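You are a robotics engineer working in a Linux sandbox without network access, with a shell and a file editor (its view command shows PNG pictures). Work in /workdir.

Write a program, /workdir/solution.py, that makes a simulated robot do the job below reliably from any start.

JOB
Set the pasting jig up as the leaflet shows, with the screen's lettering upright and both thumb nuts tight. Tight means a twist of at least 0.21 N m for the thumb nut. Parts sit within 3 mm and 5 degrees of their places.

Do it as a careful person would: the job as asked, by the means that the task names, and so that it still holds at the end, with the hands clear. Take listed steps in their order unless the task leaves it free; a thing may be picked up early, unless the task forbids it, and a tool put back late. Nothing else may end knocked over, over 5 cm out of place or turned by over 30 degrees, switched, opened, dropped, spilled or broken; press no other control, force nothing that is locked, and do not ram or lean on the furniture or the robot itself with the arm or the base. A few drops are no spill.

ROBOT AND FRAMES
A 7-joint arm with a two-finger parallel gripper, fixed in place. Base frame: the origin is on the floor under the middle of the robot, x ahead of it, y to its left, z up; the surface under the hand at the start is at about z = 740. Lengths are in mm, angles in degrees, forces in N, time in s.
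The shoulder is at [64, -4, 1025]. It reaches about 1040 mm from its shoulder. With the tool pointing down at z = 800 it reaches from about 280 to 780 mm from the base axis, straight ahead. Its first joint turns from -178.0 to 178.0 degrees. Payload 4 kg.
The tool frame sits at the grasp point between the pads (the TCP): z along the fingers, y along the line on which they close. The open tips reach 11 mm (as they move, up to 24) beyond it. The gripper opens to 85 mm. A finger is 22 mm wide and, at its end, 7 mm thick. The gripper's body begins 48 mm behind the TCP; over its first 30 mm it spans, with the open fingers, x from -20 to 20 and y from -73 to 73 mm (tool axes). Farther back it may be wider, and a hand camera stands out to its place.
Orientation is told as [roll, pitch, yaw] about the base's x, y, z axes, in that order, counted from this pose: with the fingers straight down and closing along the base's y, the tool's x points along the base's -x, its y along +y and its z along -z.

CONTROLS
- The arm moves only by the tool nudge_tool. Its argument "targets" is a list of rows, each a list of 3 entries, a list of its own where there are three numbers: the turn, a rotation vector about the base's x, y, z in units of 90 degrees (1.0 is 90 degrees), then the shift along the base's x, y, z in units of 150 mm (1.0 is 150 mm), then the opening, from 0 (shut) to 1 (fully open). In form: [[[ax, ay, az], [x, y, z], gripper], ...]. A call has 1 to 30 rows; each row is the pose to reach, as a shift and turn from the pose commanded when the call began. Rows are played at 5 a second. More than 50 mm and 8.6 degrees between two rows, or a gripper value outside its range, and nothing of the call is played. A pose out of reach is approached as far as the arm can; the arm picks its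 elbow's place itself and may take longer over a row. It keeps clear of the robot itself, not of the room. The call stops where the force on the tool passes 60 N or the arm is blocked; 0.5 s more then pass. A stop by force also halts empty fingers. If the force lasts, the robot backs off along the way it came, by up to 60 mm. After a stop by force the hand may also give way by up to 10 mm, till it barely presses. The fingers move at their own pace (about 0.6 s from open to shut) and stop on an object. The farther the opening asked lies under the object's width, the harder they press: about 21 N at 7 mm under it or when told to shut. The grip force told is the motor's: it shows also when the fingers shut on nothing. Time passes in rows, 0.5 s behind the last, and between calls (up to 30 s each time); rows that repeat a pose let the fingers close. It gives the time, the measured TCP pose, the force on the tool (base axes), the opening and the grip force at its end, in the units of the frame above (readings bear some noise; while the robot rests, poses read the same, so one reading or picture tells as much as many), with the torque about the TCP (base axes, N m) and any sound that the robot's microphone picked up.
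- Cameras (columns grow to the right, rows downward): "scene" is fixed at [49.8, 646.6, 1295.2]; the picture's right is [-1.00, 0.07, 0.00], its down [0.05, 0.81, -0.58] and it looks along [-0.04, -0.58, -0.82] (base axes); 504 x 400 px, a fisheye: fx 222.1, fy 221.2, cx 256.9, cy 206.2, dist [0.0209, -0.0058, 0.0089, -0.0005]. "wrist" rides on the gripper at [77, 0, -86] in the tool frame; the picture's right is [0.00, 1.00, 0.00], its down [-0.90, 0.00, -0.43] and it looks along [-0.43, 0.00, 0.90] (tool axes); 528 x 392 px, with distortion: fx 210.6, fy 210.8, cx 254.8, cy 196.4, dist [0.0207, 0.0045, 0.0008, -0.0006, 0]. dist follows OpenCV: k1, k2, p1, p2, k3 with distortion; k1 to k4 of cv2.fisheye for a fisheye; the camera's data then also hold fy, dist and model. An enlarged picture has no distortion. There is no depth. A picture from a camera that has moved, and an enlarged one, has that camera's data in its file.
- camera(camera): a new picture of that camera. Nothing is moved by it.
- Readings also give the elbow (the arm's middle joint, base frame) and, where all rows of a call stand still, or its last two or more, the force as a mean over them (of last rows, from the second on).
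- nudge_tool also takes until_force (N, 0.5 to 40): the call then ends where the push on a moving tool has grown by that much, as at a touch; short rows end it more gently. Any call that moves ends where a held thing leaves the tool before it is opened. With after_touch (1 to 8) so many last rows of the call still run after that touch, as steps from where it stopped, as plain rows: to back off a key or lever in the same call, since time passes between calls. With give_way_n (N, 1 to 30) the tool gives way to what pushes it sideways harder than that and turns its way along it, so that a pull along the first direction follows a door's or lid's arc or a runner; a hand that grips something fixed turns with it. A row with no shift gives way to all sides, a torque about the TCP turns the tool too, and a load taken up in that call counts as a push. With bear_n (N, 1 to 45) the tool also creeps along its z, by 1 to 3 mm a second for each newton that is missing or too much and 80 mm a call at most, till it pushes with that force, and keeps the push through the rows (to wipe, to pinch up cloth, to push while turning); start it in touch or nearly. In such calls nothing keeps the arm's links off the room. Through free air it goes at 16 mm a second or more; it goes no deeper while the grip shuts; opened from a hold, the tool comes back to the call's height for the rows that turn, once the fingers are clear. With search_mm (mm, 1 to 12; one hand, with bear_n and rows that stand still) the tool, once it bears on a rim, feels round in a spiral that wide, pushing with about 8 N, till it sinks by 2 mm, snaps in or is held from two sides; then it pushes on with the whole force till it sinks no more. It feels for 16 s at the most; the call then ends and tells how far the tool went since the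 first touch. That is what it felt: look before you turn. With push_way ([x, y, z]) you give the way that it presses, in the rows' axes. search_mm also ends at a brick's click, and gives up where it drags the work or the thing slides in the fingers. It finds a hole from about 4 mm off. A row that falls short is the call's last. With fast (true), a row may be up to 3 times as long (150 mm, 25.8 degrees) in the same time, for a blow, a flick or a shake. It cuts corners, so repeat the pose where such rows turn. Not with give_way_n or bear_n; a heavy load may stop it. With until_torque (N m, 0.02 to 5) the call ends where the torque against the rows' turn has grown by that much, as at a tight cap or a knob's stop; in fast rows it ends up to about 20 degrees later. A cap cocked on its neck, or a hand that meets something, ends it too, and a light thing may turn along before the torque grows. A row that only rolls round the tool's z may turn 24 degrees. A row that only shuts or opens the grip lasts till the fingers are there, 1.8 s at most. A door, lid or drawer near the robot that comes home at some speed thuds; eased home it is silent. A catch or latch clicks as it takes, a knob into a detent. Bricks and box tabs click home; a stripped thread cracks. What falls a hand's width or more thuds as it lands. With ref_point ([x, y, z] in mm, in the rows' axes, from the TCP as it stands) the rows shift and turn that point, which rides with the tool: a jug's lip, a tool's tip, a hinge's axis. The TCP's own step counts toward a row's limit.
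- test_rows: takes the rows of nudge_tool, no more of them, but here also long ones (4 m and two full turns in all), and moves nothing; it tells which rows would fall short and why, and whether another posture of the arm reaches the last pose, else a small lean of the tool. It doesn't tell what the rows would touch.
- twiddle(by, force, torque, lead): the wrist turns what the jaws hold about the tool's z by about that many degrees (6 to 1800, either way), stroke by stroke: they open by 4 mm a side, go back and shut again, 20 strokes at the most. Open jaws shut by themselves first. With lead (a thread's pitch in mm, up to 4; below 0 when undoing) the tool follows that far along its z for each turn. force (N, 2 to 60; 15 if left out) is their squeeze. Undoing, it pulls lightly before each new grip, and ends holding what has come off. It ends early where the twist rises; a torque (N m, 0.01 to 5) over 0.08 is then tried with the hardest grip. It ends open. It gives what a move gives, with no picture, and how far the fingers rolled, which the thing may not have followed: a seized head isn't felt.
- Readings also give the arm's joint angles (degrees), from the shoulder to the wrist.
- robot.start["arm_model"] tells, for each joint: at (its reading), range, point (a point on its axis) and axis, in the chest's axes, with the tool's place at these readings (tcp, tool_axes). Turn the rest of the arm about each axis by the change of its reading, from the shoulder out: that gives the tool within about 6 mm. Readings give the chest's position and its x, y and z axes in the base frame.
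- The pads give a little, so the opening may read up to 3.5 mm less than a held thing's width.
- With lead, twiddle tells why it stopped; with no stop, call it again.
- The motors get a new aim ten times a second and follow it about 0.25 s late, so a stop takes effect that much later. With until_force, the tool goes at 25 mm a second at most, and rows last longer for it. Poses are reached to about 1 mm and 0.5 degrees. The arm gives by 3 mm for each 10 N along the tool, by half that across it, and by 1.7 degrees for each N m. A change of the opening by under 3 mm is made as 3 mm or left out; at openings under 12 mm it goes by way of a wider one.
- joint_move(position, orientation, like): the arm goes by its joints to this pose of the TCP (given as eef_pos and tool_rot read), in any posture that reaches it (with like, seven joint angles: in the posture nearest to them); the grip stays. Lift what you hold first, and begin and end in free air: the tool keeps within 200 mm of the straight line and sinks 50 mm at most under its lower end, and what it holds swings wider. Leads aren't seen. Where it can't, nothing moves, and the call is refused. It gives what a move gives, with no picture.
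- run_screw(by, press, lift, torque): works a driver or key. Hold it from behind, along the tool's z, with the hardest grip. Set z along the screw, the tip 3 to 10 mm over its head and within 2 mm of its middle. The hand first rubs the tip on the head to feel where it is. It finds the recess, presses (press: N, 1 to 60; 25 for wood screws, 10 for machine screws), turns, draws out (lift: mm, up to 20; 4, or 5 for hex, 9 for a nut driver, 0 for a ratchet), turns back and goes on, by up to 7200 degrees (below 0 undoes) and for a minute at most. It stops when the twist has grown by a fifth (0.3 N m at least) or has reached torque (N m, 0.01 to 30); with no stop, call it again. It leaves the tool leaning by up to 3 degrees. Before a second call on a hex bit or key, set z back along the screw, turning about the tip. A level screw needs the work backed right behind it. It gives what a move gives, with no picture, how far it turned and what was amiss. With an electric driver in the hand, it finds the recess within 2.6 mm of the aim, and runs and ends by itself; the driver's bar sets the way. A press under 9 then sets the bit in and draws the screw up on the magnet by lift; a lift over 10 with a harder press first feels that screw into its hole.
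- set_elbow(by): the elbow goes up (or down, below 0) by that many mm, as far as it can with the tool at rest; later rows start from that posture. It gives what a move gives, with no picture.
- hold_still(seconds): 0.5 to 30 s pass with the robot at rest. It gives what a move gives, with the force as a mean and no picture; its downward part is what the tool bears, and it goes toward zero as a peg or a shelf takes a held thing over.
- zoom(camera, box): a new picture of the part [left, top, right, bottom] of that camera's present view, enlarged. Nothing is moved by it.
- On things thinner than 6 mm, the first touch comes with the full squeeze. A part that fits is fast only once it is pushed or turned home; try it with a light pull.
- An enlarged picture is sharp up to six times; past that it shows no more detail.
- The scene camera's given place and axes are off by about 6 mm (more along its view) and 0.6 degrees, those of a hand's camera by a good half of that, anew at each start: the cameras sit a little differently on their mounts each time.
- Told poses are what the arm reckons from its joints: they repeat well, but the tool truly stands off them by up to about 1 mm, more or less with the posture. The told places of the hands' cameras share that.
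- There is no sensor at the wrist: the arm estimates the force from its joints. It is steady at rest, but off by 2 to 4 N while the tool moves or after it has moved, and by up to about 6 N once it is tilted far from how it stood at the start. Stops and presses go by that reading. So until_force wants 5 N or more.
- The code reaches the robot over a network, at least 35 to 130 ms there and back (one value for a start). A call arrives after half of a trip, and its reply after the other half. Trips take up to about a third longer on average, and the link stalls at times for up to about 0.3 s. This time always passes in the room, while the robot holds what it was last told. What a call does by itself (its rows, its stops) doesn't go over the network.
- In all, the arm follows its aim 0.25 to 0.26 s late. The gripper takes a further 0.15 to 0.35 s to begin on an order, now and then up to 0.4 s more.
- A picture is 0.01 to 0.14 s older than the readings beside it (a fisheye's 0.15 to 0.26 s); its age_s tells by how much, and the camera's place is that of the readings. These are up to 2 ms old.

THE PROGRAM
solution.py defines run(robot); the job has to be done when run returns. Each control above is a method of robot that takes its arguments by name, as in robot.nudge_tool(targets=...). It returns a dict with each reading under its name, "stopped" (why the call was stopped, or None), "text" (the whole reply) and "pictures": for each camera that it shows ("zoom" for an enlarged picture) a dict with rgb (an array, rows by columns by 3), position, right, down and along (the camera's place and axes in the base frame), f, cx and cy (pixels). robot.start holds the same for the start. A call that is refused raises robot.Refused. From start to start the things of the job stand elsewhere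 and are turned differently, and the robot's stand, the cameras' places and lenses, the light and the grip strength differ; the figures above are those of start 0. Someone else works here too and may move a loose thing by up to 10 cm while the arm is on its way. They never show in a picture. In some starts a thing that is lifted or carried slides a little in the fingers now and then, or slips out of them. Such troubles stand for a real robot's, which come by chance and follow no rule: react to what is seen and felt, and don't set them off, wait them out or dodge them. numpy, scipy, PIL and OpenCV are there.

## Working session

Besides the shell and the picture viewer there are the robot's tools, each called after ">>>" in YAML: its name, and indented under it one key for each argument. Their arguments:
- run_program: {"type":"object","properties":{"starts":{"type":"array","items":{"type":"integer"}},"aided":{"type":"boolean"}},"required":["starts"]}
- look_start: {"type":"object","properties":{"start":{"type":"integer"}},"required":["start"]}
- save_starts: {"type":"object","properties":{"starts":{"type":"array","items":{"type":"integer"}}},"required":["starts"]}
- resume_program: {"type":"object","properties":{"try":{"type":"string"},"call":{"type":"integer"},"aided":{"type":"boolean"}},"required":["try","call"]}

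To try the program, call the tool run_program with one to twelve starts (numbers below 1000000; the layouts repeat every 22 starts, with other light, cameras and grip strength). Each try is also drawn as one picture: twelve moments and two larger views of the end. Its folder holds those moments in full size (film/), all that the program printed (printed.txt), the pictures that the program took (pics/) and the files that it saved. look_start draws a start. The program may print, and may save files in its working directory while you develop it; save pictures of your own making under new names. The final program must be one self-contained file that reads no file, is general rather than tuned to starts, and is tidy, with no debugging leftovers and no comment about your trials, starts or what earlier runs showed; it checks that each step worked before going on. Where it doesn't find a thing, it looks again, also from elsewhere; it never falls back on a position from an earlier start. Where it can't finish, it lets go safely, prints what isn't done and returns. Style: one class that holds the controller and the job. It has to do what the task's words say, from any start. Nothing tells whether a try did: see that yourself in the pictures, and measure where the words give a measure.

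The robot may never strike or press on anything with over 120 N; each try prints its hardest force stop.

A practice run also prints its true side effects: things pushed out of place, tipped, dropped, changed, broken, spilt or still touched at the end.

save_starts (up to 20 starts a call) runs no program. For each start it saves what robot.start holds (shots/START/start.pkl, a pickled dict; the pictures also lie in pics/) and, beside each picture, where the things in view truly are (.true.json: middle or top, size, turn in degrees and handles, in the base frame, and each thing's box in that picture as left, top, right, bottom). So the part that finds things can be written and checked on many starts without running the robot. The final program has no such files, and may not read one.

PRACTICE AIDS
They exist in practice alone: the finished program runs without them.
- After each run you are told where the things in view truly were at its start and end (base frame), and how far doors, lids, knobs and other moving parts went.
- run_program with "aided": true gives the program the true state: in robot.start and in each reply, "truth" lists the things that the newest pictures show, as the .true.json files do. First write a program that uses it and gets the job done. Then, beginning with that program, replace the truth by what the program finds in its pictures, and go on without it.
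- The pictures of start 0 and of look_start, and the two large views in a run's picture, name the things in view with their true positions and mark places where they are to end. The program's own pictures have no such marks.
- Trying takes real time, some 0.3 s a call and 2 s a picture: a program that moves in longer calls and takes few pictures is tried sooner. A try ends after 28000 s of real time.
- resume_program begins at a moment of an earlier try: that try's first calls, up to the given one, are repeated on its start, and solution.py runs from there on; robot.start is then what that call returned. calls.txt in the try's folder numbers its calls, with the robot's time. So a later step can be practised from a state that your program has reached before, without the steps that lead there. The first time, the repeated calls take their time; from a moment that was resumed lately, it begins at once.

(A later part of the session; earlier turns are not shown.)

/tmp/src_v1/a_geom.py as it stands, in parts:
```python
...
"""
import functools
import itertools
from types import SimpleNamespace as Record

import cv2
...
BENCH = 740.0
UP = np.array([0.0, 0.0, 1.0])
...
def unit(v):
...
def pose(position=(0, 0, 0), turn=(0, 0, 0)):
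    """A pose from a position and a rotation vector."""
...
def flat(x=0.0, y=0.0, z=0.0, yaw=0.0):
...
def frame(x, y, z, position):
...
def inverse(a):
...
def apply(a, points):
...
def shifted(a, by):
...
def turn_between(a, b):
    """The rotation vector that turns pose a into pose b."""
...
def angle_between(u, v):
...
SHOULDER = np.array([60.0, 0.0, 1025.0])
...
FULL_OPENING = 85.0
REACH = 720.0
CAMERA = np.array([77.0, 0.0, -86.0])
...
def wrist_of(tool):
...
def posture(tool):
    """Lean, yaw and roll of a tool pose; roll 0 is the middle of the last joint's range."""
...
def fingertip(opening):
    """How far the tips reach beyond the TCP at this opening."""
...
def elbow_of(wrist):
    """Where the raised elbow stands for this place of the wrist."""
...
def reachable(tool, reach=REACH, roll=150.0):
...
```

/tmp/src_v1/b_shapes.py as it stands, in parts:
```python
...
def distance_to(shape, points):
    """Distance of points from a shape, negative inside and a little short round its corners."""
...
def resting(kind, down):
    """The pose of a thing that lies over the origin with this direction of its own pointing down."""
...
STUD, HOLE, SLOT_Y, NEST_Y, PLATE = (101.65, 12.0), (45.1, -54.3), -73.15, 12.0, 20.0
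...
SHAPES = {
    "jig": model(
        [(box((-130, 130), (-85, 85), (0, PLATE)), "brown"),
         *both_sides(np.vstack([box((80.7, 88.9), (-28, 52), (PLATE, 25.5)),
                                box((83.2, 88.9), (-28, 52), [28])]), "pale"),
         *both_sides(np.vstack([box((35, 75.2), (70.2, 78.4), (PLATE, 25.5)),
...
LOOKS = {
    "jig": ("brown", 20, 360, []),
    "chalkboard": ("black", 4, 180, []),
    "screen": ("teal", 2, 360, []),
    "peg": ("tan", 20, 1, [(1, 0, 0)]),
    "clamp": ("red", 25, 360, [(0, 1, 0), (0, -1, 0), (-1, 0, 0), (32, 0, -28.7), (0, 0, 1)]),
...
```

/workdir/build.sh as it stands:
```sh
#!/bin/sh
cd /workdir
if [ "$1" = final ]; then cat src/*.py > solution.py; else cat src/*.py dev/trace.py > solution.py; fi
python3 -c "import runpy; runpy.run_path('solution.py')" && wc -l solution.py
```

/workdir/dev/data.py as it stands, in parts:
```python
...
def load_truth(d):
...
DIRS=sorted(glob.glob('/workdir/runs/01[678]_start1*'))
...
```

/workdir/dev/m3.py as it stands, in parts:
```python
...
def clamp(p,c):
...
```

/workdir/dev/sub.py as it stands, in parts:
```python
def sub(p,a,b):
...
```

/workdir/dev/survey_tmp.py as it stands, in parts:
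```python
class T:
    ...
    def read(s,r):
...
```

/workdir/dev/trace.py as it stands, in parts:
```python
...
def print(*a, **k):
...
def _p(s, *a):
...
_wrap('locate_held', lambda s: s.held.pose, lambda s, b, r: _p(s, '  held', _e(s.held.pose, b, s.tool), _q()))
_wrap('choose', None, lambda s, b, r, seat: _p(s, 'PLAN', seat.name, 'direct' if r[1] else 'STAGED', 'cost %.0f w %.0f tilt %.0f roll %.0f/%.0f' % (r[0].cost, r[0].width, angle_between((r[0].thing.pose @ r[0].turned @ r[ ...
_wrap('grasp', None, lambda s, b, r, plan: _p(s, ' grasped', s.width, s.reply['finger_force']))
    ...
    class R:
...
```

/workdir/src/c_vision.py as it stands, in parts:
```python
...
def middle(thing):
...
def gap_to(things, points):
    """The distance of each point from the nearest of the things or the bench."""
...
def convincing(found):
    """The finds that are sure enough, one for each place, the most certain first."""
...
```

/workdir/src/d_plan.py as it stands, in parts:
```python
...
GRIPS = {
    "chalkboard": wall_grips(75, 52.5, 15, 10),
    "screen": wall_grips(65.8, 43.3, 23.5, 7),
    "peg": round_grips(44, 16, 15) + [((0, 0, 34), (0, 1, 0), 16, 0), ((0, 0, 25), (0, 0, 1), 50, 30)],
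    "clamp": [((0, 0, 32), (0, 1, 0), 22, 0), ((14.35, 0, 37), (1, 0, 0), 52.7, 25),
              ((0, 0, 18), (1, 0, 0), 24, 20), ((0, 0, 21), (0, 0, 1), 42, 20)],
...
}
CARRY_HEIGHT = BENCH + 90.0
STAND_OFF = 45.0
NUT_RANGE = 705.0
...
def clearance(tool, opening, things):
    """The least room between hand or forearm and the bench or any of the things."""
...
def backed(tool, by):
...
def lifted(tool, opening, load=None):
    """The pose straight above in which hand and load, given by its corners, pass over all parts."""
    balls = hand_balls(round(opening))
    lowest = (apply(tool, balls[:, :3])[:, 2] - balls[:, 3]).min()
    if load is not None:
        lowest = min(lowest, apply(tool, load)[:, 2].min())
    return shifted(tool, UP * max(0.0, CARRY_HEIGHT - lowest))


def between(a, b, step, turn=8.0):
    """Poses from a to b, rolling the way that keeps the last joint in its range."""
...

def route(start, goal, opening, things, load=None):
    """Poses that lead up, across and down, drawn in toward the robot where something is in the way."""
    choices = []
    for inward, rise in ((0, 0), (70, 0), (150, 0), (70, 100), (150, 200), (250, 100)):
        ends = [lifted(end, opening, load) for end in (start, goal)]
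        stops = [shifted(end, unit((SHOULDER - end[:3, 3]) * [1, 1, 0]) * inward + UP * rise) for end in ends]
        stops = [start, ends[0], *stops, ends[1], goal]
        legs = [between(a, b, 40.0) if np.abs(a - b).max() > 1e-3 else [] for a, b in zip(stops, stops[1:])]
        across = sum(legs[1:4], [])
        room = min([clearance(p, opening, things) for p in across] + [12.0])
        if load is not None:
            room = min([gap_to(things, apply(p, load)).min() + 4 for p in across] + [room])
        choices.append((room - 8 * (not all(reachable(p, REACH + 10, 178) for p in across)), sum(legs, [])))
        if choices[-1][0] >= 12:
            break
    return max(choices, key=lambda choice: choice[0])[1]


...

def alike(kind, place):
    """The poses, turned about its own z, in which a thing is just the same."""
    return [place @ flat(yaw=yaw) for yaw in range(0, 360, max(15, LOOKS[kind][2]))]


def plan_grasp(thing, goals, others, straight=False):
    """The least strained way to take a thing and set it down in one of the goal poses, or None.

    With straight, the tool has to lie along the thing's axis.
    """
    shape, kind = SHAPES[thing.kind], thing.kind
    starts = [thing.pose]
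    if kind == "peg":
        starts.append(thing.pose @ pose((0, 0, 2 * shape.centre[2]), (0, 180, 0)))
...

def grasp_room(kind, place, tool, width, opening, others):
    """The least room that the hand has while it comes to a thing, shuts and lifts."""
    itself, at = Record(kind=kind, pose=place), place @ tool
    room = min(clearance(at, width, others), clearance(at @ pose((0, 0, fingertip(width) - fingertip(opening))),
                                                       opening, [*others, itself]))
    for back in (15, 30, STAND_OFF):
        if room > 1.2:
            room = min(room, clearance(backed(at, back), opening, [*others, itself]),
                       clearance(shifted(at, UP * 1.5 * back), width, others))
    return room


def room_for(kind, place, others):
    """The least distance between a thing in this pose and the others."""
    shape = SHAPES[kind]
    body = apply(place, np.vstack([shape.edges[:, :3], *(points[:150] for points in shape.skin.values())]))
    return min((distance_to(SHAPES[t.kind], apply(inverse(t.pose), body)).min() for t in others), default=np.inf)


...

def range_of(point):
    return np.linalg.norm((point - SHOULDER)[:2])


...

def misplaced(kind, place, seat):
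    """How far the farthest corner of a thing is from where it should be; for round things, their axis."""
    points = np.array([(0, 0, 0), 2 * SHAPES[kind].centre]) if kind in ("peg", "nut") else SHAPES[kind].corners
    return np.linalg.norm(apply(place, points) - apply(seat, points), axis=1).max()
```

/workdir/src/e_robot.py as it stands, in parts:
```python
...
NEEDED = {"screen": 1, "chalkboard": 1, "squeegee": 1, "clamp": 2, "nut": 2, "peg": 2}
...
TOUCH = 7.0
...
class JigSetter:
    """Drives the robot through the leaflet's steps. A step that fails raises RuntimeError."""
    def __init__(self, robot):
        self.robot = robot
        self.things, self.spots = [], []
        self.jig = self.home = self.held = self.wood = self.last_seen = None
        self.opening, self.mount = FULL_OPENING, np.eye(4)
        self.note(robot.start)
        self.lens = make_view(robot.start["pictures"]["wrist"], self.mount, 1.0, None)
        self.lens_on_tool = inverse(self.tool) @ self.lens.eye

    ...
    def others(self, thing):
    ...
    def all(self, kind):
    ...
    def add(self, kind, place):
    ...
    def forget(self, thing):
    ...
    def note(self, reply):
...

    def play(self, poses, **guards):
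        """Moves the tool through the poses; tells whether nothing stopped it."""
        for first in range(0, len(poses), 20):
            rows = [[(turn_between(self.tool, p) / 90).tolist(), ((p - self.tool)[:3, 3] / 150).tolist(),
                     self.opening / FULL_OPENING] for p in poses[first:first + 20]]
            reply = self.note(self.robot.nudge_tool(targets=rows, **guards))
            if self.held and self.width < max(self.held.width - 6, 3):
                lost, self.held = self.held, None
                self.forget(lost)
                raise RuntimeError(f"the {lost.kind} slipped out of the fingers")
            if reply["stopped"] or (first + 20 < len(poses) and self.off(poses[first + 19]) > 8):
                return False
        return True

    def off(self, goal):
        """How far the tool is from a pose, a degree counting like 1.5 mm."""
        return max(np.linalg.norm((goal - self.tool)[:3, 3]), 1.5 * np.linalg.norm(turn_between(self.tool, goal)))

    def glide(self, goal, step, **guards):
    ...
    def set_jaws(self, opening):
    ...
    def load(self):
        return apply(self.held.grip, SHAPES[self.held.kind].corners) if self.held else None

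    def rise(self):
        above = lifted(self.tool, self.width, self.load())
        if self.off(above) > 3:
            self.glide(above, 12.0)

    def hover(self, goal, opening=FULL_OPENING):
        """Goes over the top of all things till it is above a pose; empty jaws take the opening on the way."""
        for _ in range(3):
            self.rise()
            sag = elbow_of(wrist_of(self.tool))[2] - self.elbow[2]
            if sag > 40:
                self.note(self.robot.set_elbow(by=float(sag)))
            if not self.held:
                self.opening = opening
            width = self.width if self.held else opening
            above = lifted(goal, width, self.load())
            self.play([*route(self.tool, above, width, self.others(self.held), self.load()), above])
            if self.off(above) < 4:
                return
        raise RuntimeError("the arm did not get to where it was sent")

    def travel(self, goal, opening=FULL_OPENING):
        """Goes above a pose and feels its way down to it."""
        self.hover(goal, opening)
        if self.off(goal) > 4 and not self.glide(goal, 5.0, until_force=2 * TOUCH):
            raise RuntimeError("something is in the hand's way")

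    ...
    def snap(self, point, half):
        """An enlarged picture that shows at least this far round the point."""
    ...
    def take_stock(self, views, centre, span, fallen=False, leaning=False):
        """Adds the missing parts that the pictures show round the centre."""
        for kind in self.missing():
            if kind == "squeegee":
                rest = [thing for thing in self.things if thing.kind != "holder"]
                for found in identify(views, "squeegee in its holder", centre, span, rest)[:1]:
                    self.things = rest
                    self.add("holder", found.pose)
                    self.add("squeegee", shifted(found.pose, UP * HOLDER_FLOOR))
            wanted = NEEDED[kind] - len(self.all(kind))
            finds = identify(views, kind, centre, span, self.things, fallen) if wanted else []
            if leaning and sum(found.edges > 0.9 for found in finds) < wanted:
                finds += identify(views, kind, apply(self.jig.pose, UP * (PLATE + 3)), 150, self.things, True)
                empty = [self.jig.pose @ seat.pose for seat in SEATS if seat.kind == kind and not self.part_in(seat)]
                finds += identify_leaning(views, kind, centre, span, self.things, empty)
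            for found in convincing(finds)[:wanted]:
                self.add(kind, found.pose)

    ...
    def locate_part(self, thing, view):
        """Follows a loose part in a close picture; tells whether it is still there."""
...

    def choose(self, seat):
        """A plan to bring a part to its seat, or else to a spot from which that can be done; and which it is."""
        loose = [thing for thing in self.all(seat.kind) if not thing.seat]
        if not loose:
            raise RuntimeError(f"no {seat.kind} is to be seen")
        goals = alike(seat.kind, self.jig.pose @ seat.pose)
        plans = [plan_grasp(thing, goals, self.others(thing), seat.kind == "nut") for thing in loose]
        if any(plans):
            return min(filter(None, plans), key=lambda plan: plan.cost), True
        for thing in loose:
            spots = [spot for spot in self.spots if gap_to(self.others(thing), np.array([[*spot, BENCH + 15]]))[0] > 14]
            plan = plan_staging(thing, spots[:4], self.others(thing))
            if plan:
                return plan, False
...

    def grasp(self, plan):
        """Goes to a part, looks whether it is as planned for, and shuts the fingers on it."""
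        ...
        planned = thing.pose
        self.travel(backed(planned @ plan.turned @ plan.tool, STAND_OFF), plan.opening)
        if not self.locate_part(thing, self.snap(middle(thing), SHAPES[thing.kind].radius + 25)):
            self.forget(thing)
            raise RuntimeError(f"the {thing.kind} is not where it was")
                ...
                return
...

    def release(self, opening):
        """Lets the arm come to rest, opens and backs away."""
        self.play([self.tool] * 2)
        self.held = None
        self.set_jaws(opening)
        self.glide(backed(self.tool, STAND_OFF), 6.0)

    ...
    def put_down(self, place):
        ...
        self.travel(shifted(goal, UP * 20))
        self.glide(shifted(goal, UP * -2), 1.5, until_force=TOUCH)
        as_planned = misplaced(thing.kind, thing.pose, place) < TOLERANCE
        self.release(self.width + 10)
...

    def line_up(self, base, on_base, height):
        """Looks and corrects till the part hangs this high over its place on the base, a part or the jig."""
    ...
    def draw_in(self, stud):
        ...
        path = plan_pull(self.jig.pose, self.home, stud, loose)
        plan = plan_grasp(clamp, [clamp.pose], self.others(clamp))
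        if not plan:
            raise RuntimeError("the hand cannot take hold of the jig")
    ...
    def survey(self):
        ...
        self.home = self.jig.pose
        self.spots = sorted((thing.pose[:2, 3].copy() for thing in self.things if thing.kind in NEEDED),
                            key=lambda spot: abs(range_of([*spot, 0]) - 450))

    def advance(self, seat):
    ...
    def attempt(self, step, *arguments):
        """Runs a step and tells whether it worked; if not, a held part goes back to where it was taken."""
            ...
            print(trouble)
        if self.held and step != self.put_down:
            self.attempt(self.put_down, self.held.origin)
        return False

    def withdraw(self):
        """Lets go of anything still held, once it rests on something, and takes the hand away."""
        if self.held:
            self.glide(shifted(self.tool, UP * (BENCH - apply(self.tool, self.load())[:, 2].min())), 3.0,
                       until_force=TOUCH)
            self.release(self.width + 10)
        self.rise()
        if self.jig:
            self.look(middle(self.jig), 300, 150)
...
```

```bash
cd /workdir && cat dev/t8.py; cat dev/sub.py; grep -n -v "  jig \|  held " runs/023_start208/trace.txt | cut -c1-200 | sed -n 28,60p
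```

```text
exec(open('/workdir/dev/data.py').read())
SEATS=[("chalkboard",flat(0,12,20)),("peg",flat(*HOLE,5)),("peg",flat(-HOLE[0],HOLE[1],5)),("screen",flat(0,12,24)),("clamp",flat(*STUD,20,180)),("clamp",flat(-STUD[0],12,20)),("nut",flat(*STUD,62)),("nut",flat(-STUD[0],12,62)),("squeegee",flat(0,SLOT_Y,5))]
for d in DIRS[int(sys.argv[1])::2]:
    th=[Record(kind=k,pose=T,done=False) for k,T in load_truth(d)]; J=[t.pose for t in th if t.kind=='jig'][0]; msg=''; t0=time.time()
    spot=[t.pose[:3,3].copy() for t in th if t.kind=='chalkboard'][0]
    for kind,seat in SEATS:
        ps=[plan_grasp(t,alike(kind,J@seat),[o for o in th if o is not t],kind=='nut') for t in th if t.kind==kind and not t.done]
        ps=[p for p in ps if p]
        if ps:
            p=min(ps,key=lambda p:p.cost); t=p.thing; A=t.pose@p.turned@p.tool; B=p.goal@p.tool
            msg+=' %s:%d(w%d t%d r%d/%d)'%(kind[:3],p.cost,p.width,angle_between(A[:3,2],-UP),posture(A)[2],posture(B)[2])
        else:
            t=[t for t in th if t.kind==kind and not t.done][0]
            p=plan_grasp(t,[flat(*spot,y) for y in range(0,360,30)],[o for o in th if o is not t])
            msg+=' %s:NONE[%s]'%(kind[:3],p and '%d t%d'%(p.cost,angle_between((t.pose@p.turned@p.tool)[:3,2],-UP)))
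        t.done=True; t.pose=J@seat
    print(int(d[-3:])%22,round(time.time()-t0),msg,flush=True)
def sub(p,a,b):
    p='/workdir/'+p; s=open(p).read(); assert s.count(a)==1,(p,a,s.count(a)); open(p,'w').write(s.replace(a,b))
56:[136  216]  SEATED screen [-0.86  1.13  0.32] 1.5 0.99/0.84
57:[136  216] PLAN right toe clamp direct cost 20 w 22 tilt 5 roll 88/-57
58:[139  221]   part clamp False [0. 0. 0. 0. 0. 0.] 0.26/0.02/1.00 0.31/0.02/0.94
59:[139  221]    failed grasp 0.26/0.02/1.00 0.31/0.02/0.94
60:>>> the clamp is not where it was
61:[146  230] near [ 13. 704. 761.] [('clamp', [21.0, 612.0, 751.0], 90)] missing []
62:[146  230] search [('clamp', [21.0, 612.0, 751.0], 90)] missing []
63:[146  230] PLAN right toe clamp direct cost 21 w 22 tilt 5 roll -11/123
64:[149  238]   part clamp True [ 0.26 -0.93 -0.79  0.44 -0.1   0.04] 1.00/0.87/1.00 1.00/0.87/1.00
65:[153  245]  grasped 22.1 26.9
70:[167  266]   lower True from [ 1.5   0.07 57.73 -0.16 -0.68 -0.09] to [ 0.11  0.   -0.87  0.14  0.33 -0.08]
71:[167  266]  inserted right toe clamp [ 0.11  0.   -0.87]
73:[172  270]  SEATED right toe clamp [ 0.19  0.17 -1.21] 1.6 0.94/0.86
74:[172  270] PLAN left toe clamp direct cost 91 w 53 tilt 15 roll -38/40
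75:[176  279]   part clamp True [-0.96 -1.11 -0.7  -0.12  0.06 -0.08] 0.95/0.63/1.00 0.95/0.63/1.00
76:[179  285]  grasped 52.8 26.5
81:[193  306]   lower True from [ 0.11  0.77 57.68 -0.09  0.08  0.05] to [ 0.44  0.13 -1.59  0.    0.14  0.15]
82:[193  306]  inserted left toe clamp [ 0.44  0.13 -1.59]
84:[198  310]  SEATED left toe clamp [ 0.51  0.65 -1.41] 1.7 0.95/0.75
85:[198  310] PLAN right thumb nut direct cost 13 w 28 tilt 0 roll -46/-37
86:[204  323]   part nut True [-0.81 -1.1   0.13  0.04  0.01  1.04] 0.96/0.58/1.00 0.97/0.60/1.00
87:[208  330]  grasped 27.5 27.0
92:[220  343]   lower True from [ 0.27  0.44 16.88  0.05 -0.19  0.12] to [-0.07 -0.11  6.09 -0.08 -0.13 -0.28]
93:[220  343]  inserted right thumb nut [-0.07 -0.11  6.09]
95:[225  348]  SEATED right thumb nut [-0.15 -0.24  5.72] 0.3 0.99/0.60
96:[231  420]    ~ fingers rolled: 900.0 | strokes: 6 F [-0.3, 0.0, -0.2] w 41.9
98:[236  424]  SEATED right thumb nut [0.04 0.39 2.98] 0.4 0.96/0.45
99:[243  500]    ~ fingers rolled: 900.0 | strokes: 6 F [1.4, -1.0, 1.1] w 41.9
101:[248  505]  SEATED right thumb nut [0.07 0.36 0.36] 0.4 0.95/0.56
102:[255  558]    ~ fingers rolled: 363.0 | strokes: 5 | stopped: the twist at the wrist rose to the torque asked for F [1.5, 0.7, 0.2] w 41.6
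104:[260  562]  SEATED right thumb nut [-0.25  0.42 -0.48] 0.7 0.97/0.61
105:[266  585]    ~ fingers rolled: 2.0 | strokes: 2 | stopped: the twist at the wrist rose to the torque asked for F [2.0, -0.2, -2.5] w 42.9
107:[271  589]  SEATED right thumb nut [ 0.16  0.1  -0.11] 0.2 0.99/0.63
```

```bash
cd /workdir && cat > /tmp/edit1.py <<'EOF'
exec(open('/workdir/dev/sub.py').read())
import re
p='/workdir/src/d_plan.py'; s=open(p).read()
a=s.index('def route('); b=s.index('def alike(')
s=s[:a]+'''def leeway(tool, opening, things, load):
    """The least room round the hand and its load, if it has one."""
    room = clearance(tool, opening, things)
    return room if load is None else min(room, gap_to(things, apply(tool, load)).min())


def skimming(poses, start, goal, opening, things, load):
    """The poses let down near to what lies beneath them, so that a part that slips has not far to fall."""
    heights = np.array([p[2, 3] for p in poses])
    for i, p in enumerate(poses):
        while leeway(shifted(p, UP * (heights[i] - 4 - p[2, 3])), opening, things, load) > CARRY_ROOM:
            heights[i] -= 4
    heights[[0, -1]] = np.maximum(heights[[0, -1]], (start[2, 3], goal[2, 3]))
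    apart = np.abs(np.subtract.outer(range(len(poses)), range(len(poses))))
    heights = (heights - 12.0 * np.maximum(apart - 1, 0)).max(axis=1)
    return [shifted(p, UP * (height - p[2, 3])) for p, height in zip(poses, heights)]


def route(start, goal, opening, things, load=None):
    """Poses that lead up and across till over the goal, drawn in toward the robot where something is in the way."""
    choices, ends = [], [lifted(end, opening, load) for end in (start, goal)]
    for inward, rise in ((0, 0), (70, 0), (150, 0), (70, 100), (150, 200), (250, 100)):
        stops = [shifted(end, unit((SHOULDER - end[:3, 3]) * [1, 1, 0]) * inward + UP * rise) for end in ends]
        stops = [ends[0], *stops, ends[1]]
        across = [ends[0]] + [p for a, b in zip(stops, stops[1:]) if np.abs(a - b).max() > 1e-3
                              for p in between(a, b, 40.0 if load is None else 25.0)]
        room = min([leeway(p, opening, things, load) for p in across] + [12.0])
        choices.append((room - 8 * (not all(reachable(p, REACH + 10, 178) for p in across)), across))
        if choices[-1][0] >= 12:
            break
    across = max(choices, key=lambda choice: choice[0])[1]
    if load is not None:
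        across = skimming(across, start, goal, opening, things, load)
    return [*between(start, across[0], 12.0), *across, across[-1]]


def strain(tool):
    """A penalty for tilt, roll and stretch; infinite out of reach."""
    tilt = angle_between(tool[:3, 2], -UP)
    if tilt > 76 or not reachable(tool, REACH + 7):
        return np.inf
    stretch = np.linalg.norm(wrist_of(tool) - SHOULDER)
    return (0.3 * tilt + tilt ** 2 / 150 + max(0, abs(posture(tool)[2]) - 60) ** 2 / 250
            + max(0, stretch - 680) ** 2 / 70)


'''+s[b:]
a=s.index('def plan_grasp('); b=s.index('def grasp_room(')
s=s[:a]+'''def holds(kind):
    """All ways for the pads to lie on a thing, swung about the line between them: pose, width and penalty."""
    for (point, axis, width, penalty), flip, swing in itertools.product(GRIPS[kind], (1, -1), range(0, 360, 5)):
        closing = flip * np.array(axis, float)
        ahead = -UP if abs(closing[2]) < 0.5 else np.array([1.0, 0.0, 0.0])
        grip = frame(np.cross(closing, ahead), closing, ahead, point) @ pose(turn=(0, swing, 0))
        camera = apply(grip, CAMERA + (0, 0, 6 - fingertip(width)))
        overhead = max(0.0, 28 - angle_between(camera - SHAPES[kind].centre, UP))
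        yield grip, width, penalty + (2 if kind == "squeegee" else 1) * overhead


def grasps(thing, goals, others):
    """Plans to take a thing and set it down in one of the goal poses, the least strained first."""
    shape, kind = SHAPES[thing.kind], thing.kind
    turns = [np.eye(4)] + [pose((0, 0, 2 * shape.centre[2]), (0, 180, 0))] * (kind == "peg")
    places, ways = [thing.pose @ turn for turn in turns] + list(goals), list(holds(kind))
    depths = list(itertools.product((12, 9, 6.5, 5, 3.5), (0, 6, -6), (7, 4)))

    def hand(way, sink, aside, gap):
        grip, width, _ = ways[way]
        return grip @ pose((aside, 0, sink - fingertip(width))), width, min(width + 2 * gap, FULL_OPENING)

    @functools.lru_cache(maxsize=None)
    def effort(place, way):
        return strain(places[place] @ hand(way, 6, 0, 0)[0])

    @functools.lru_cache(maxsize=None)
    def room(place, way, depth):
        tool, width, opening = hand(way, *depth)
        at = places[place] @ tool
        stops = at, lifted(at, width, apply(inverse(tool), shape.corners)), backed(at, STAND_OFF)
        if not all(reachable(stop, REACH + 8, 160) for stop in stops):
            return 0.0
        return grasp_room(kind, places[place], tool, width, opening, others)

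    options = sorted((ways[way][2] + effort(start, way) + effort(goal, way), start, goal, way)
                     for start in range(len(turns)) for way in range(len(ways)) if np.isfinite(effort(start, way))
                     for goal in range(len(turns), len(places)) if np.isfinite(effort(goal, way)))
    queue = [(cost + 12 - sink + abs(aside) + 2 * (7 - gap), False, *option, (sink, aside, gap))
             for cost, *option in options[:3000] for sink, aside, gap in depths]
    heapq.heapify(queue)
    offered = set()
    while queue:
        cost, checked, start, goal, way, depth = heapq.heappop(queue)
        if (start, goal, way) in offered:
            continue
        if checked:
            offered.add((start, goal, way))
            tool, width, opening = hand(way, *depth)
            yield Record(cost=cost, thing=thing, turned=turns[start], tool=tool, width=width, opening=opening,
                         goal=places[goal], take=places[start] @ tool, put=places[goal] @ tool)
        elif room(start, way, depth) > 1.2 and room(goal, way, depth) > 1.2:
            least = min(room(start, way, depth), room(goal, way, depth))
            heapq.heappush(queue, (cost + 3 * max(0.0, 4 - least), True, start, goal, way, depth))


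'''+s[b:]
a=s.index('def room_for('); b=s.index('def range_of(')
s=s[:a]+'''def surface(kind):
    """Points all over a thing."""
    shape = SHAPES[kind]
    return np.vstack([shape.corners, shape.edges[::3, :3], *(points[:150] for points in shape.skin.values())])


def room_for(kind, place, others):
    """The least distance between a thing in this pose and the others."""
    body = apply(place, surface(kind))
    return min((distance_to(SHAPES[t.kind], apply(inverse(t.pose), body)).min() for t in others), default=np.inf)


def stagings(thing, spots, others):
    """Plans that set a thing down on a free spot of the bench, upright or else so that it can be stood up next."""
    def places(spot, down):
        every = [flat(*spot, BENCH, yaw) @ resting(thing.kind, down) for yaw in range(0, 360, 30)]
        return [place for place in every
                if room_for(thing.kind, place, others) > 20 and misplaced(thing.kind, thing.pose, place) > 20]

    free = [spot for spot in spots if gap_to(others, np.array([[*spot, BENCH + 40]]))[0] > 30]
    free.sort(key=lambda spot: abs(range_of([*spot, 0]) - 500) + 0.3 * np.linalg.norm(spot - thing.pose[:2, 3]))
    for down, spot in itertools.product([-UP, *LOOKS[thing.kind][3][:2]], free[:4]):
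        goals = places(spot, down)
        if down[2] > -1:
            goals = [goal for goal in goals if any(grasps(Record(kind=thing.kind, pose=goal), places(spot, -UP), others))]
        yield from itertools.islice(grasps(thing, goals, others), 8)


'''+s[b:]
a=s.index('def misplaced(')
s=s[:a]+'''def misplaced(kind, place, seat):
    """How far a thing is from where it should be: its farthest corner, or the ends of its axis or handle."""
    points = {"peg": [(0, 0, 0), (0, 0, 50)], "nut": [(0, 0, 0), (0, 0, 16)],
              "squeegee": [(-35, 0, 54), (35, 0, 54)]}.get(kind, SHAPES[kind].corners)
    return np.linalg.norm(apply(place, points) - apply(seat, points), axis=1).max()


def apart(a, b):
    """How far two tool poses are from each other, a degree counting like 1.5 mm."""
    return max(np.linalg.norm((a - b)[:3, 3]), 1.5 * np.linalg.norm(turn_between(a, b)))
'''
s=s.replace('CARRY_HEIGHT = BENCH + 90.0\n','CLEAR_HEIGHT = BENCH + 90.0\nCARRY_ROOM = 17.0\n').replace('CARRY_HEIGHT','CLEAR_HEIGHT')
s=s.replace('''    apart = np.abs(np.subtract.outer(range(len(poses)), range(len(poses))))
    heights = (heights - 12.0 * np.maximum(apart - 1, 0)).max(axis=1)''','''    rows = np.abs(np.subtract.outer(range(len(poses)), range(len(poses))))
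    heights = (heights - 12.0 * np.maximum(rows - 1, 0)).max(axis=1)''')
s=s.replace("in which hand and load, given by its corners, pass over all parts","in which hand and load, given by points on it, pass over all parts")
open(p,'w').write(s)
sub('src/a_geom.py','import functools\nimport itertools\n','import functools\nimport heapq\nimport itertools\n')

E='src/e_robot.py'
sub(E,'''        self.things, self.spots = [], []
''','''        self.things, self.spots, self.tried, self.mirages = [], [], [], []
''')
sub(E,'''    def play(self, poses, **guards):
        """Moves the tool through the poses; tells whether nothing stopped it."""
        for first in range(0, len(poses), 20):
            rows = [[(turn_between(self.tool, p) / 90).tolist(), ((p - self.tool)[:3, 3] / 150).tolist(),
                     self.opening / FULL_OPENING] for p in poses[first:first + 20]]
            reply = self.note(self.robot.nudge_tool(targets=rows, **guards))
''','''    def rows(self, poses):
        return [[(turn_between(self.tool, p) / 90).tolist(), ((p - self.tool)[:3, 3] / 150).tolist(),
                 self.opening / FULL_OPENING] for p in poses]

    def play(self, poses, **guards):
        """Moves the tool through the poses; tells whether nothing stopped it."""
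        for first in range(0, len(poses), 20):
            reply = self.note(self.robot.nudge_tool(targets=self.rows(poses[first:first + 20]), **guards))
''')
sub(E,'''        """How far the tool is from a pose, a degree counting like 1.5 mm."""
        return max(np.linalg.norm((goal - self.tool)[:3, 3]), 1.5 * np.linalg.norm(turn_between(self.tool, goal)))
''','''        return apart(self.tool, goal)
''')
sub(E,'apply(self.held.grip, SHAPES[self.held.kind].corners) if self.held','apply(self.held.grip, surface(self.held.kind)) if self.held')
sub(E,'''        above = lifted(self.tool, self.width, self.load())
        if self.off(above) > 3:''','''        above = lifted(self.tool, self.width)
        if self.off(above) > 3:''')
sub(E,'''            self.rise()
            sag = elbow_of(wrist_of(self.tool))[2] - self.elbow[2]
            if sag > 40:
                self.note(self.robot.set_elbow(by=float(sag)))
            if not self.held:
                self.opening = opening
            width = self.width if self.held else opening
            above = lifted(goal, width, self.load())
            self.play([*route(self.tool, above, width, self.others(self.held), self.load()), above])
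            if self.off(above) < 4:
                return
''','''            if not self.held:
                self.rise()
            sag = elbow_of(wrist_of(self.tool))[2] - self.elbow[2]
            if sag > 40:
                self.note(self.robot.set_elbow(by=float(sag)))
            if not self.held:
                self.opening = opening
            poses = route(self.tool, goal, self.width if self.held else opening, self.others(self.held), self.load())
            self.play(poses)
            if self.off(poses[-1]) < 4:
                return
''')
sub(E,'''        if self.off(goal) > 4 and not self.glide(goal, 5.0, until_force=2 * TOUCH):
            raise RuntimeError("something is in the hand's way")''','''        if self.off(goal) > 4 and (not self.glide(goal, 5.0, until_force=2 * TOUCH) or self.off(goal) > 5):
            raise RuntimeError("something is in the hand's way")''')
sub(E,'''            for found in convincing(finds)[:wanted]:
''','''            finds = [found for found in finds if sum(np.linalg.norm(middle(found) - at) < 12 for at in self.mirages) < 2]
            for found in convincing(finds)[:wanted]:
''')
s=open('/workdir/'+E).read()
a=s.index('    def choose('); b=s.index('    def grasp(')
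s=s[:a]+'''    def untried(self, plan):
        return all(max(apart(plan.take, old.take), apart(plan.put, old.put)) > 20 for old in self.tried)

    def within_reach(self, plan):
        """Asks the robot whether its arm can follow a plan without meeting its limits or its body."""
        here, take, put = (lifted(tool, plan.opening) for tool in (self.tool, plan.take, plan.put))
        stops = [self.tool, here, take, plan.take, take, put, plan.put]
        poses = [p for a, b in zip(stops, stops[1:]) for p in between(a, b, 250.0, 45.0)]
        return "would fall short" not in self.robot.test_rows(targets=self.rows(poses))

    def choose(self, seat):
        """A new plan to bring a part to its seat, or else to a spot from which that can be done; and which it is."""
        loose = [thing for thing in self.all(seat.kind) if not thing.seat]
        if not loose:
            raise RuntimeError(f"no {seat.kind} is to be seen")
        goals = alike(seat.kind, self.jig.pose @ seat.pose)
        direct = heapq.merge(*(grasps(thing, goals, self.others(thing)) for thing in loose), key=lambda plan: plan.cost)
        staged = (plan for thing in loose for plan in stagings(thing, self.spots, self.others(thing)))
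        doubtful = []
        for plans in (direct, staged):
            for plan in itertools.islice(filter(self.untried, plans), 32):
                if self.within_reach(plan):
                    return plan, plans is direct
                doubtful.append((plan, plans is direct))
        if doubtful:
            return doubtful[0]
        self.tried = []
        self.forget(loose[0])
        raise RuntimeError(f"the hand cannot take the {seat.kind} where it lies")

'''+s[b:]
open('/workdir/'+E,'w').write(s)
sub(E,'''        self.travel(backed(planned @ plan.turned @ plan.tool, STAND_OFF), plan.opening)
        if not self.locate_part(thing, self.snap(middle(thing), SHAPES[thing.kind].radius + 25)):
''','''        self.tried.append(plan)
        self.travel(backed(plan.take, STAND_OFF), plan.opening)
        if not self.locate_part(thing, self.snap(middle(thing), SHAPES[thing.kind].radius + 25)):
            self.mirages.append(middle(thing))
''')
sub(E,'''        """Lets the arm come to rest, opens and backs away."""
        self.play([self.tool] * 2)
        self.held = None
        self.set_jaws(opening)
''','''        """Lets the arm come to rest, lets the part settle between barely open fingers, opens and backs away."""
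        self.play([self.tool] * 2)
        if self.held:
            self.held = None
            self.set_jaws(max(self.width + 3.5, 12.0))
        self.set_jaws(max(opening, self.opening))
''')
sub(E,'''        self.glide(shifted(goal, UP * -2), 1.5, until_force=TOUCH)
        as_planned''','''        if self.glide(shifted(goal, UP * -2), 1.5, until_force=TOUCH) and self.off(goal) > 5:
            raise RuntimeError(f"the {thing.kind} cannot be set down there")
        as_planned''')
sub(E,'''    def line_up(self''','''    def let_go(self):
        """Sets the held part down on whatever lies beneath it."""
        thing = self.held
        self.glide(shifted(self.tool, UP * (BENCH - apply(self.tool, self.load())[:, 2].min())), 3.0, until_force=TOUCH)
        self.release(self.width + 10)
        self.forget(thing)

    def line_up(self''')
sub(E,'''        plan = plan_grasp(clamp, [clamp.pose], self.others(clamp))
''','''        plan = next(filter(self.untried, grasps(clamp, [clamp.pose], self.others(clamp))), None)
''')
sub(E,'''        self.spots = sorted((thing.pose[:2, 3].copy() for thing in self.things if thing.kind in NEEDED),
                            key=lambda spot: abs(range_of([*spot, 0]) - 450))
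''','''        self.spots = [middle(thing)[:2] for thing in self.things if thing.kind in NEEDED]
''')
sub(E,'''        if self.held and step != self.put_down:
            self.attempt(self.put_down, self.held.origin)
        return False

    def withdraw(self):
        """Lets go of anything still held, once it rests on something, and takes the hand away."""
        if self.held:
            self.glide(shifted(self.tool, UP * (BENCH - apply(self.tool, self.load())[:, 2].min())), 3.0,
                       until_force=TOUCH)
            self.release(self.width + 10)
        self.rise()
''','''        if self.held and step == self.put_down:
            self.attempt(self.let_go)
        elif self.held and step != self.let_go:
            self.attempt(self.put_down, self.held.origin)
        return False

    def withdraw(self):
        """Takes the hand away from the work."""
        self.rise()
''')
sub('dev/trace.py',"posture(r[0].goal @ r[0].tool)[2])))","posture(r[0].goal @ r[0].tool)[2]), 'tilt2 %.0f' % angle_between(r[0].put[:3, 2], -UP)))\n_wr = JigSetter.within_reach\ndef within_reach(s, plan):\n    robot = s.robot\n    class R:\n        def test_rows(self, **k):\n            r = robot.test_rows(**k); s.calls += 1\n            if 'would fall short' in r: _p(s, '   test', len(k['targets']), 'cost %.0f' % plan.cost, r['would fall short'][:130])\n            return r\n    s.robot = R()\n    try: return _wr(s, plan)\n    finally: s.robot = robot\nJigSetter.within_reach = within_reach")
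EOF
python3 /tmp/edit1.py && ./build.sh && cat runs/024_start202/calls.txt | tail -8 | cut -c1-200
```

```text
1668 solution.py
182 284.7 s nudge_tool
183 285.7 s nudge_tool
184 287.6 s nudge_tool
185 287.6 s test_rows
186 287.7 s test_rows
187 287.8 s test_rows
188 287.8 s test_rows
189 288.9 s hold_still
```

```bash
cd /workdir && cat > dev/t8.py <<'EOF'
exec(open('/workdir/dev/data.py').read())
SEATS=[("chalkboard",flat(0,12,20)),("peg",flat(*HOLE,6)),("peg",flat(-HOLE[0],HOLE[1],6)),("screen",flat(0,12,24)),("clamp",flat(*STUD,20,180)),("clamp",flat(-STUD[0],12,20)),("nut",flat(*STUD,62)),("nut",flat(-STUD[0],12,62)),("squeegee",flat(0,SLOT_Y,6))]
for d in DIRS[int(sys.argv[1])::2]:
    th=[Record(kind=k,pose=T,done=False) for k,T in load_truth(d)]; J=[t.pose for t in th if t.kind=='jig'][0]; msg=''; t0=time.time(); tr=0
    spots=[middle(t)[:2] for t in th if t.kind not in('jig','leaflet','holder')]
    for kind,seat in SEATS:
        ps=[next(grasps(t,alike(kind,J@seat),[o for o in th if o is not t]),None) for t in th if t.kind==kind and not t.done]
        ps=[p for p in ps if p]
        if ps:
            p=min(ps,key=lambda p:p.cost); t=p.thing; A=p.take; B=p.put
            t1=time.time(); load=apply(inverse(p.tool),surface(kind))
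            R=route(shifted(A,UP*20),shifted(B,UP*30),p.width,[o for o in th if o is not t],load); tr=max(tr,time.time()-t1)
            z=[apply(r,load)[:,2].min()-BENCH for r in R]; step=max(np.linalg.norm((a-b)[:3,3]) for a,b in zip(R,R[1:]))
            msg+=' %s:%d(w%d t%d r%d/%d z%d-%d-%d n%d)'%(kind[:3],p.cost,p.width,angle_between(A[:3,2],-UP),posture(A)[2],posture(B)[2],min(z),np.median(z),max(z),len(z)); assert step<49
        else:
            t=[t for t in th if t.kind==kind and not t.done][0]
            p=next(stagings(t,spots,[o for o in th if o is not t]),None)
            msg+=' %s:NONE[%s]'%(kind[:3],p and '%d t%d'%(p.cost,angle_between(p.take[:3,2],-UP)))
        t.done=True; t.pose=J@seat
    print(int(d[-3:])%22,round(time.time()-t0),'%.1f'%tr,msg,flush=True)
EOF
export OMP_NUM_THREADS=1; (python3 dev/t8.py 0 > /tmp/a.txt 2>&1 &  python3 dev/t8.py 1 > /tmp/b.txt 2>&1; wait); cat /tmp/a.txt /tmp/b.txt | sort -n | cut -c1-420
```

```text
0 20 0.3  cha:8(w10 t0 r88/-62 z29-50-90 n24) peg:6(w16 t0 r-30/37 z18-58-58 n16) peg:6(w16 t0 r55/29 z29-58-58 n9) scr:20(w7 t0 r-31/34 z28-74-90 n17) cla:1(w22 t0 r-80/-52 z18-70-90 n19) cla:0(w22 t0 r6/-69 z18-36-90 n16) nut:5(w28 t0 r44/37 z20-71-92 n13) nut:5(w28 t0 r39/-51 z18-75-92 n19) squ:39(w9 t14 r-41/-63 z35-73-89 n15)
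1 18 0.4  cha:5(w10 t0 r-58/-56 z29-80-90 n14) peg:6(w16 t0 r-35/38 z18-38-58 n19) peg:6(w16 t0 r53/30 z20-52-58 n10) scr:8(w7 t0 r9/-56 z29-78-90 n14) cla:0(w22 t0 r36/-51 z20-70-90 n18) cla:10(w22 t0 r38/111 z26-74-90 n11) nut:10(w28 t4 r7/-35 z19-61-92 n12) nut:27(w28 t14 r-2/25 z31-79-92 n17) squ:38(w9 t14 r-37/-62 z31-69-74 n15)
2 19 0.4  cha:5(w10 t0 r43/70 z28-74-90 n15) peg:6(w16 t0 r47/-15 z18-38-58 n13) peg:6(w16 t0 r-9/-24 z20-46-58 n11) scr:8(w7 t0 r3/70 z27-90-90 n16) cla:6(w22 t0 r41/-98 z18-64-90 n22) cla:65(w22 t9 r39/-120 z19-22-90 n26) nut:5(w28 t0 r4/-8 z30-71-92 n11) nut:8(w28 t0 r32/-26 z22-78-92 n18) squ:2(w9 t0 r-84/69 z31-74-90 n27)
3 17 0.3  cha:5(w10 t0 r-52/-62 z30-66-90 n15) peg:6(w16 t0 r48/18 z29-58-62 n15) peg:6(w16 t0 r53/26 z20-58-74 n14) scr:20(w7 t0 r-35/113 z30-62-70 n29) cla:0(w22 t0 r-5/-74 z18-52-90 n14) cla:0(w22 t0 r1/-56 z29-82-90 n18) nut:5(w28 t0 r-20/15 z18-61-92 n20) nut:17(w28 t9 r5/-2 z30-57-92 n12) squ:40(w9 t14 r-52/-74 z31-63-74 n16)
4 19 0.4  cha:5(w10 t0 r-45/-49 z29-78-90 n13) peg:6(w16 t0 r48/44 z26-58-58 n13) peg:6(w16 t0 r57/38 z18-23-58 n16) scr:10(w7 t0 r-10/-50 z20-78-90 n16) cla:7(w22 t9 r-39/-49 z19-71-90 n20) cla:2(w22 t0 r83/-60 z18-32-90 n22) nut:14(w28 t4 r47/8 z31-70-92 n11) nut:92(w28 t50 r19/-11 z20-77-92 n20) squ:46(w9 t24 r134/-39 z31-73-78 n33)
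5 19 0.3  cha:5(w10 t0 r-62/-62 z28-66-90 n15) peg:6(w16 t0 r56/31 z20-58-58 n14) peg:6(w16 t0 r-23/24 z18-42-58 n12) scr:8(w7 t0 r-69/-62 z28-74-90 n14) cla:18(w22 t14 r-46/-63 z17-69-90 n19) cla:0(w22 t0 r-15/-72 z18-54-90 n13) nut:17(w28 t9 r-46/-3 z18-45-92 n14) nut:15(w28 t4 r-18/-56 z20-74-92 n17) squ:64(w9 t24 r146/-50 z31-72-79 n36)
6 17 0.3  cha:5(w10 t0 r-60/-58 z30-66-90 n15) peg:6(w16 t0 r-28/35 z30-60-90 n17) peg:6(w16 t0 r-37/28 z30-58-62 n14) scr:22(w7 t9 r59/-63 z20-74-90 n23) cla:34(w22 t19 r0/-61 z26-76-90 n21) cla:10(w22 t0 r60/111 z28-70-90 n11) nut:27(w28 t14 r48/0 z20-69-92 n12) nut:64(w28 t24 r12/26 z30-87-92 n19) squ:155(w70 t65 r56/54 z34-74-90 n17)
7 19 0.3  cha:5(w10 t0 r-67/-60 z29-84-90 n14) peg:6(w16 t0 r57/34 z18-58-58 n17) peg:6(w16 t0 r59/26 z29-58-82 n13) scr:21(w7 t0 r-15/115 z30-74-90 n27) cla:19(w22 t4 r-43/123 z17-68-90 n27) cla:0(w22 t0 r-14/-71 z18-48-90 n14) nut:10(w28 t4 r58/-38 z19-66-92 n15) nut:21(w28 t9 r-10/20 z31-87-92 n19) squ:66(w9 t25 r-20/-71 z31-55-73 n22)
8 18 0.2  cha:6(w10 t0 r-74/-66 z26-78-90 n15) peg:6(w16 t0 r13/28 z26-58-58 n13) peg:6(w16 t0 r-11/20 z31-66-90 n13) scr:19(w7 t0 r-14/113 z29-74-90 n22) cla:8(w22 t9 r-6/-64 z30-69-90 n23) cla:8(w22 t0 r75/103 z30-72-90 n10) nut:11(w28 t4 r49/-6 z19-45-92 n14) nut:8(w28 t0 r30/-58 z22-75-92 n17) squ:31(w9 t9 r-41/-70 z31-73-74 n13)
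9 18 0.4  cha:5(w10 t0 r-57/-54 z27-58-82 n13) peg:6(w16 t0 r47/26 z27-58-70 n15) peg:6(w16 t0 r11/32 z26-58-74 n13) scr:8(w7 t0 r52/-54 z30-86-90 n15) cla:0(w22 t0 r30/-65 z18-54-90 n17) cla:0(w22 t0 r50/-49 z20-70-90 n19) nut:6(w28 t0 r54/24 z18-31-92 n23) nut:13(w28 t4 r-11/-32 z30-69-92 n10) squ:103(w70 t29 r32/36 z31-52-74 n16)
10 18 0.3  cha:5(w10 t0 r-54/-60 z29-72-90 n14) peg:6(w16 t0 r49/34 z30-63-90 n17) peg:6(w16 t0 r60/26 z30-58-62 n17) scr:21(w7 t0 r-16/115 z29-74-74 n24) cla:18(w22 t4 r88/-56 z17-57-90 n27) cla:0(w22 t0 r-11/-71 z18-54-90 n13) nut:10(w28 t4 r28/36 z31-79-92 n12) nut:47(w28 t19 r13/23 z30-87-92 n19) squ:12(w9 t4 r-47/-61 z31-74-74 n13)
11 13 0.3  cha:5(w10 t0 r-57/-58 z29-72-90 n14) peg:6(w16 t0 r59/41 z28-58-58 n14) peg:16(w16 t4 r-1/35 z17-65-89 n16) scr:8(w7 t0 r-42/-58 z29-74-90 n15) cla:1(w22 t0 r-12/-49 z18-70-90 n20) cla:16(w22 t4 r-47/117 z26-69-90 n25) nut:7(w28 t0 r-56/40 z18-55-92 n17) nut:10(w28 t4 r43/-48 z30-74-92 n16) squ:36(w9 t14 r-35/-58 z35-73-89 n16)
12 20 0.9  cha:5(w10 t0 r-43/-48 z29-78-90 n13) peg:6(w16 t0 r52/53 z31-66-90 n16) peg:6(w16 t0 r51/47 z31-66-90 n13) scr:23(w7 t0 r-86/49 z20-90-90 n23) cla:13(w22 t9 r-52/-35 z17-69-90 n19) cla:0(w22 t0 r-18/-53 z18-54-90 n13) nut:6(w28 t0 r39/-56 z31-73-92 n18) nut:22(w28 t9 r-7/-39 z31-77-92 n16) squ:61(w9 t25 r-21/-50 z31-70-97 n26)
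13 18 0.4  cha:5(w10 t0 r-66/-60 z30-84-90 n12) peg:6(w16 t0 r54/20 z18-32-58 n14) peg:7(w16 t0 r-62/27 z30-62-90 n20) scr:20(w7 t0 r-15/115 z26-58-86 n23) cla:9(w22 t0 r-25/107 z18-62-90 n19) cla:40(w22 t9 r135/-51 z19-61-90 n34) nut:11(w28 t4 r11/-19 z30-82-92 n19) nut:17(w28 t9 r17/-40 z19-57-92 n12) squ:50(w9 t30 r117/100 z31-74-74 n13)
14 19 0.8  cha:5(w10 t0 r-58/-58 z29-74-90 n15) peg:6(w16 t0 r43/41 z29-58-58 n13) peg:6(w16 t0 r47/33 z26-58-62 n16) scr:8(w7 t0 r-31/-58 z30-76-90 n14) cla:1(w22 t0 r13/-49 z26-74-90 n17) cla:12(w22 t0 r-56/115 z18-48-90 n24) nut:7(w28 t0 r-44/-31 z27-75-92 n13) nut:12(w28 t4 r13/-48 z31-79-92 n18) squ:55(w9 t35 r120/-39 z18-51-90 n50)
15 19 1.0  cha:5(w10 t0 r-64/-60 z26-78-90 n13) peg:6(w16 t0 r52/34 z20-46-58 n15) peg:6(w16 t0 r56/26 z31-66-90 n13) scr:8(w7 t0 r-34/-60 z28-74-90 n14) cla:19(w22 t4 r-36/123 z17-73-90 n22) cla:0(w22 t0 r-13/-71 z18-54-90 n13) nut:10(w28 t4 r49/-38 z22-51-92 n13) nut:5(w28 t0 r3/-53 z20-75-92 n17) squ:93(w9 t34 r-18/-77 z31-70-97 n27)
16 19 0.4  cha:5(w10 t0 r-51/-49 z29-80-90 n14) peg:6(w16 t0 r33/44 z30-58-62 n22) peg:6(w16 t0 r37/38 z20-42-58 n12) scr:8(w7 t0 r-40/-50 z28-74-90 n15) cla:12(w22 t9 r96/-49 z19-72-90 n27) cla:19(w22 t9 r-11/-65 z31-77-90 n18) nut:14(w28 t4 r-26/8 z20-75-92 n13) nut:46(w28 t19 r2/-50 z31-87-92 n19) squ:45(w9 t19 r135/-40 z31-74-82 n32)
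17 12 0.3  cha:5(w10 t0 r-56/-56 z26-78-90 n13) peg:6(w16 t0 r47/38 z31-62-90 n16) peg:11(w16 t4 r-5/32 z29-57-58 n13) scr:8(w7 t0 r-7/-56 z30-74-86 n14) cla:10(w22 t9 r-43/-55 z17-63-90 n22) cla:11(w22 t0 r37/113 z20-60-90 n12) nut:17(w28 t9 r23/2 z18-45-92 n14) nut:99(w28 t54 r3/-22 z30-75-92 n23) squ:47(w9 t24 r136/-45 z31-76-81 n34)
18 21 0.9  cha:5(w10 t0 r-37/-48 z30-70-90 n16) peg:6(w16 t0 r10/53 z30-62-86 n19) peg:6(w16 t0 r-7/47 z18-32-58 n12) scr:8(w7 t0 r-59/-41 z26-76-90 n14) cla:0(w22 t0 r-73/-38 z27-70-90 n16) cla:5(w22 t0 r-96/-53 z31-72-90 n10) nut:5(w28 t0 r52/-56 z20-69-92 n16) nut:16(w28 t4 r11/-37 z31-87-92 n19) squ:55(w9 t19 r-20/-47 z31-71-98 n26)
19 11 0.4  cha:6(w10 t0 r47/73 z30-66-90 n16) peg:13(w16 t4 r4/-12 z31-61-89 n16) peg:35(w16 t14 r-3/-25 z19-62-85 n15) scr:11(w7 t0 r-85/74 z22-86-90 n26) cla:2(w22 t0 r-15/85 z18-70-90 n19) cla:10(w22 t0 r-91/66 z18-25-90 n22) nut:5(w28 t0 r16/-4 z28-77-92 n14) nut:5(w28 t0 r36/-59 z30-83-92 n18) squ:0(w9 t0 r-67/72 z31-74-90 n25)
20 16 0.2  cha:5(w10 t0 r-34/-57 z29-72-90 n12) peg:6(w16 t0 r-25/37 z26-58-58 n13) peg:6(w16 t0 r18/29 z30-66-90 n16) scr:20(w7 t0 r-35/34 z29-78-90 n17) cla:6(w22 t0 r-99/-52 z26-70-90 n16) cla:0(w22 t0 r12/-69 z18-44-90 n16) nut:5(w28 t0 r38/-34 z31-78-92 n13) nut:6(w28 t0 r-37/20 z31-71-92 n13) squ:30(w9 t14 r121/-48 z31-74-85 n30)
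21 13 0.5  cha:8(w10 t0 r64/-88 z26-46-90 n26) peg:9(w16 t4 r-7/6 z29-61-89 n18) peg:10(w16 t4 r-6/-3 z27-57-58 n13) scr:11(w7 t0 r-49/-88 z31-82-90 n17) cla:1(w22 t0 r-3/-78 z26-74-90 n22) cla:4(w22 t0 r-83/81 z18-62-90 n23) nut:5(w28 t0 r-35/11 z18-59-92 n15) nut:5(w28 t0 r32/-44 z31-87-92 n19) squ:3(w9 t0 r-36/-88 z31-66-74 n13)
```

```bash
cd /workdir && python3 - <<'EOF'
exec(open('/workdir/dev/sub.py').read())
sub('src/d_plan.py','heights - 12.0 * np.maximum','heights - 20.0 * np.maximum')
EOF
./build.sh
```

```text
1668 solution.py
```

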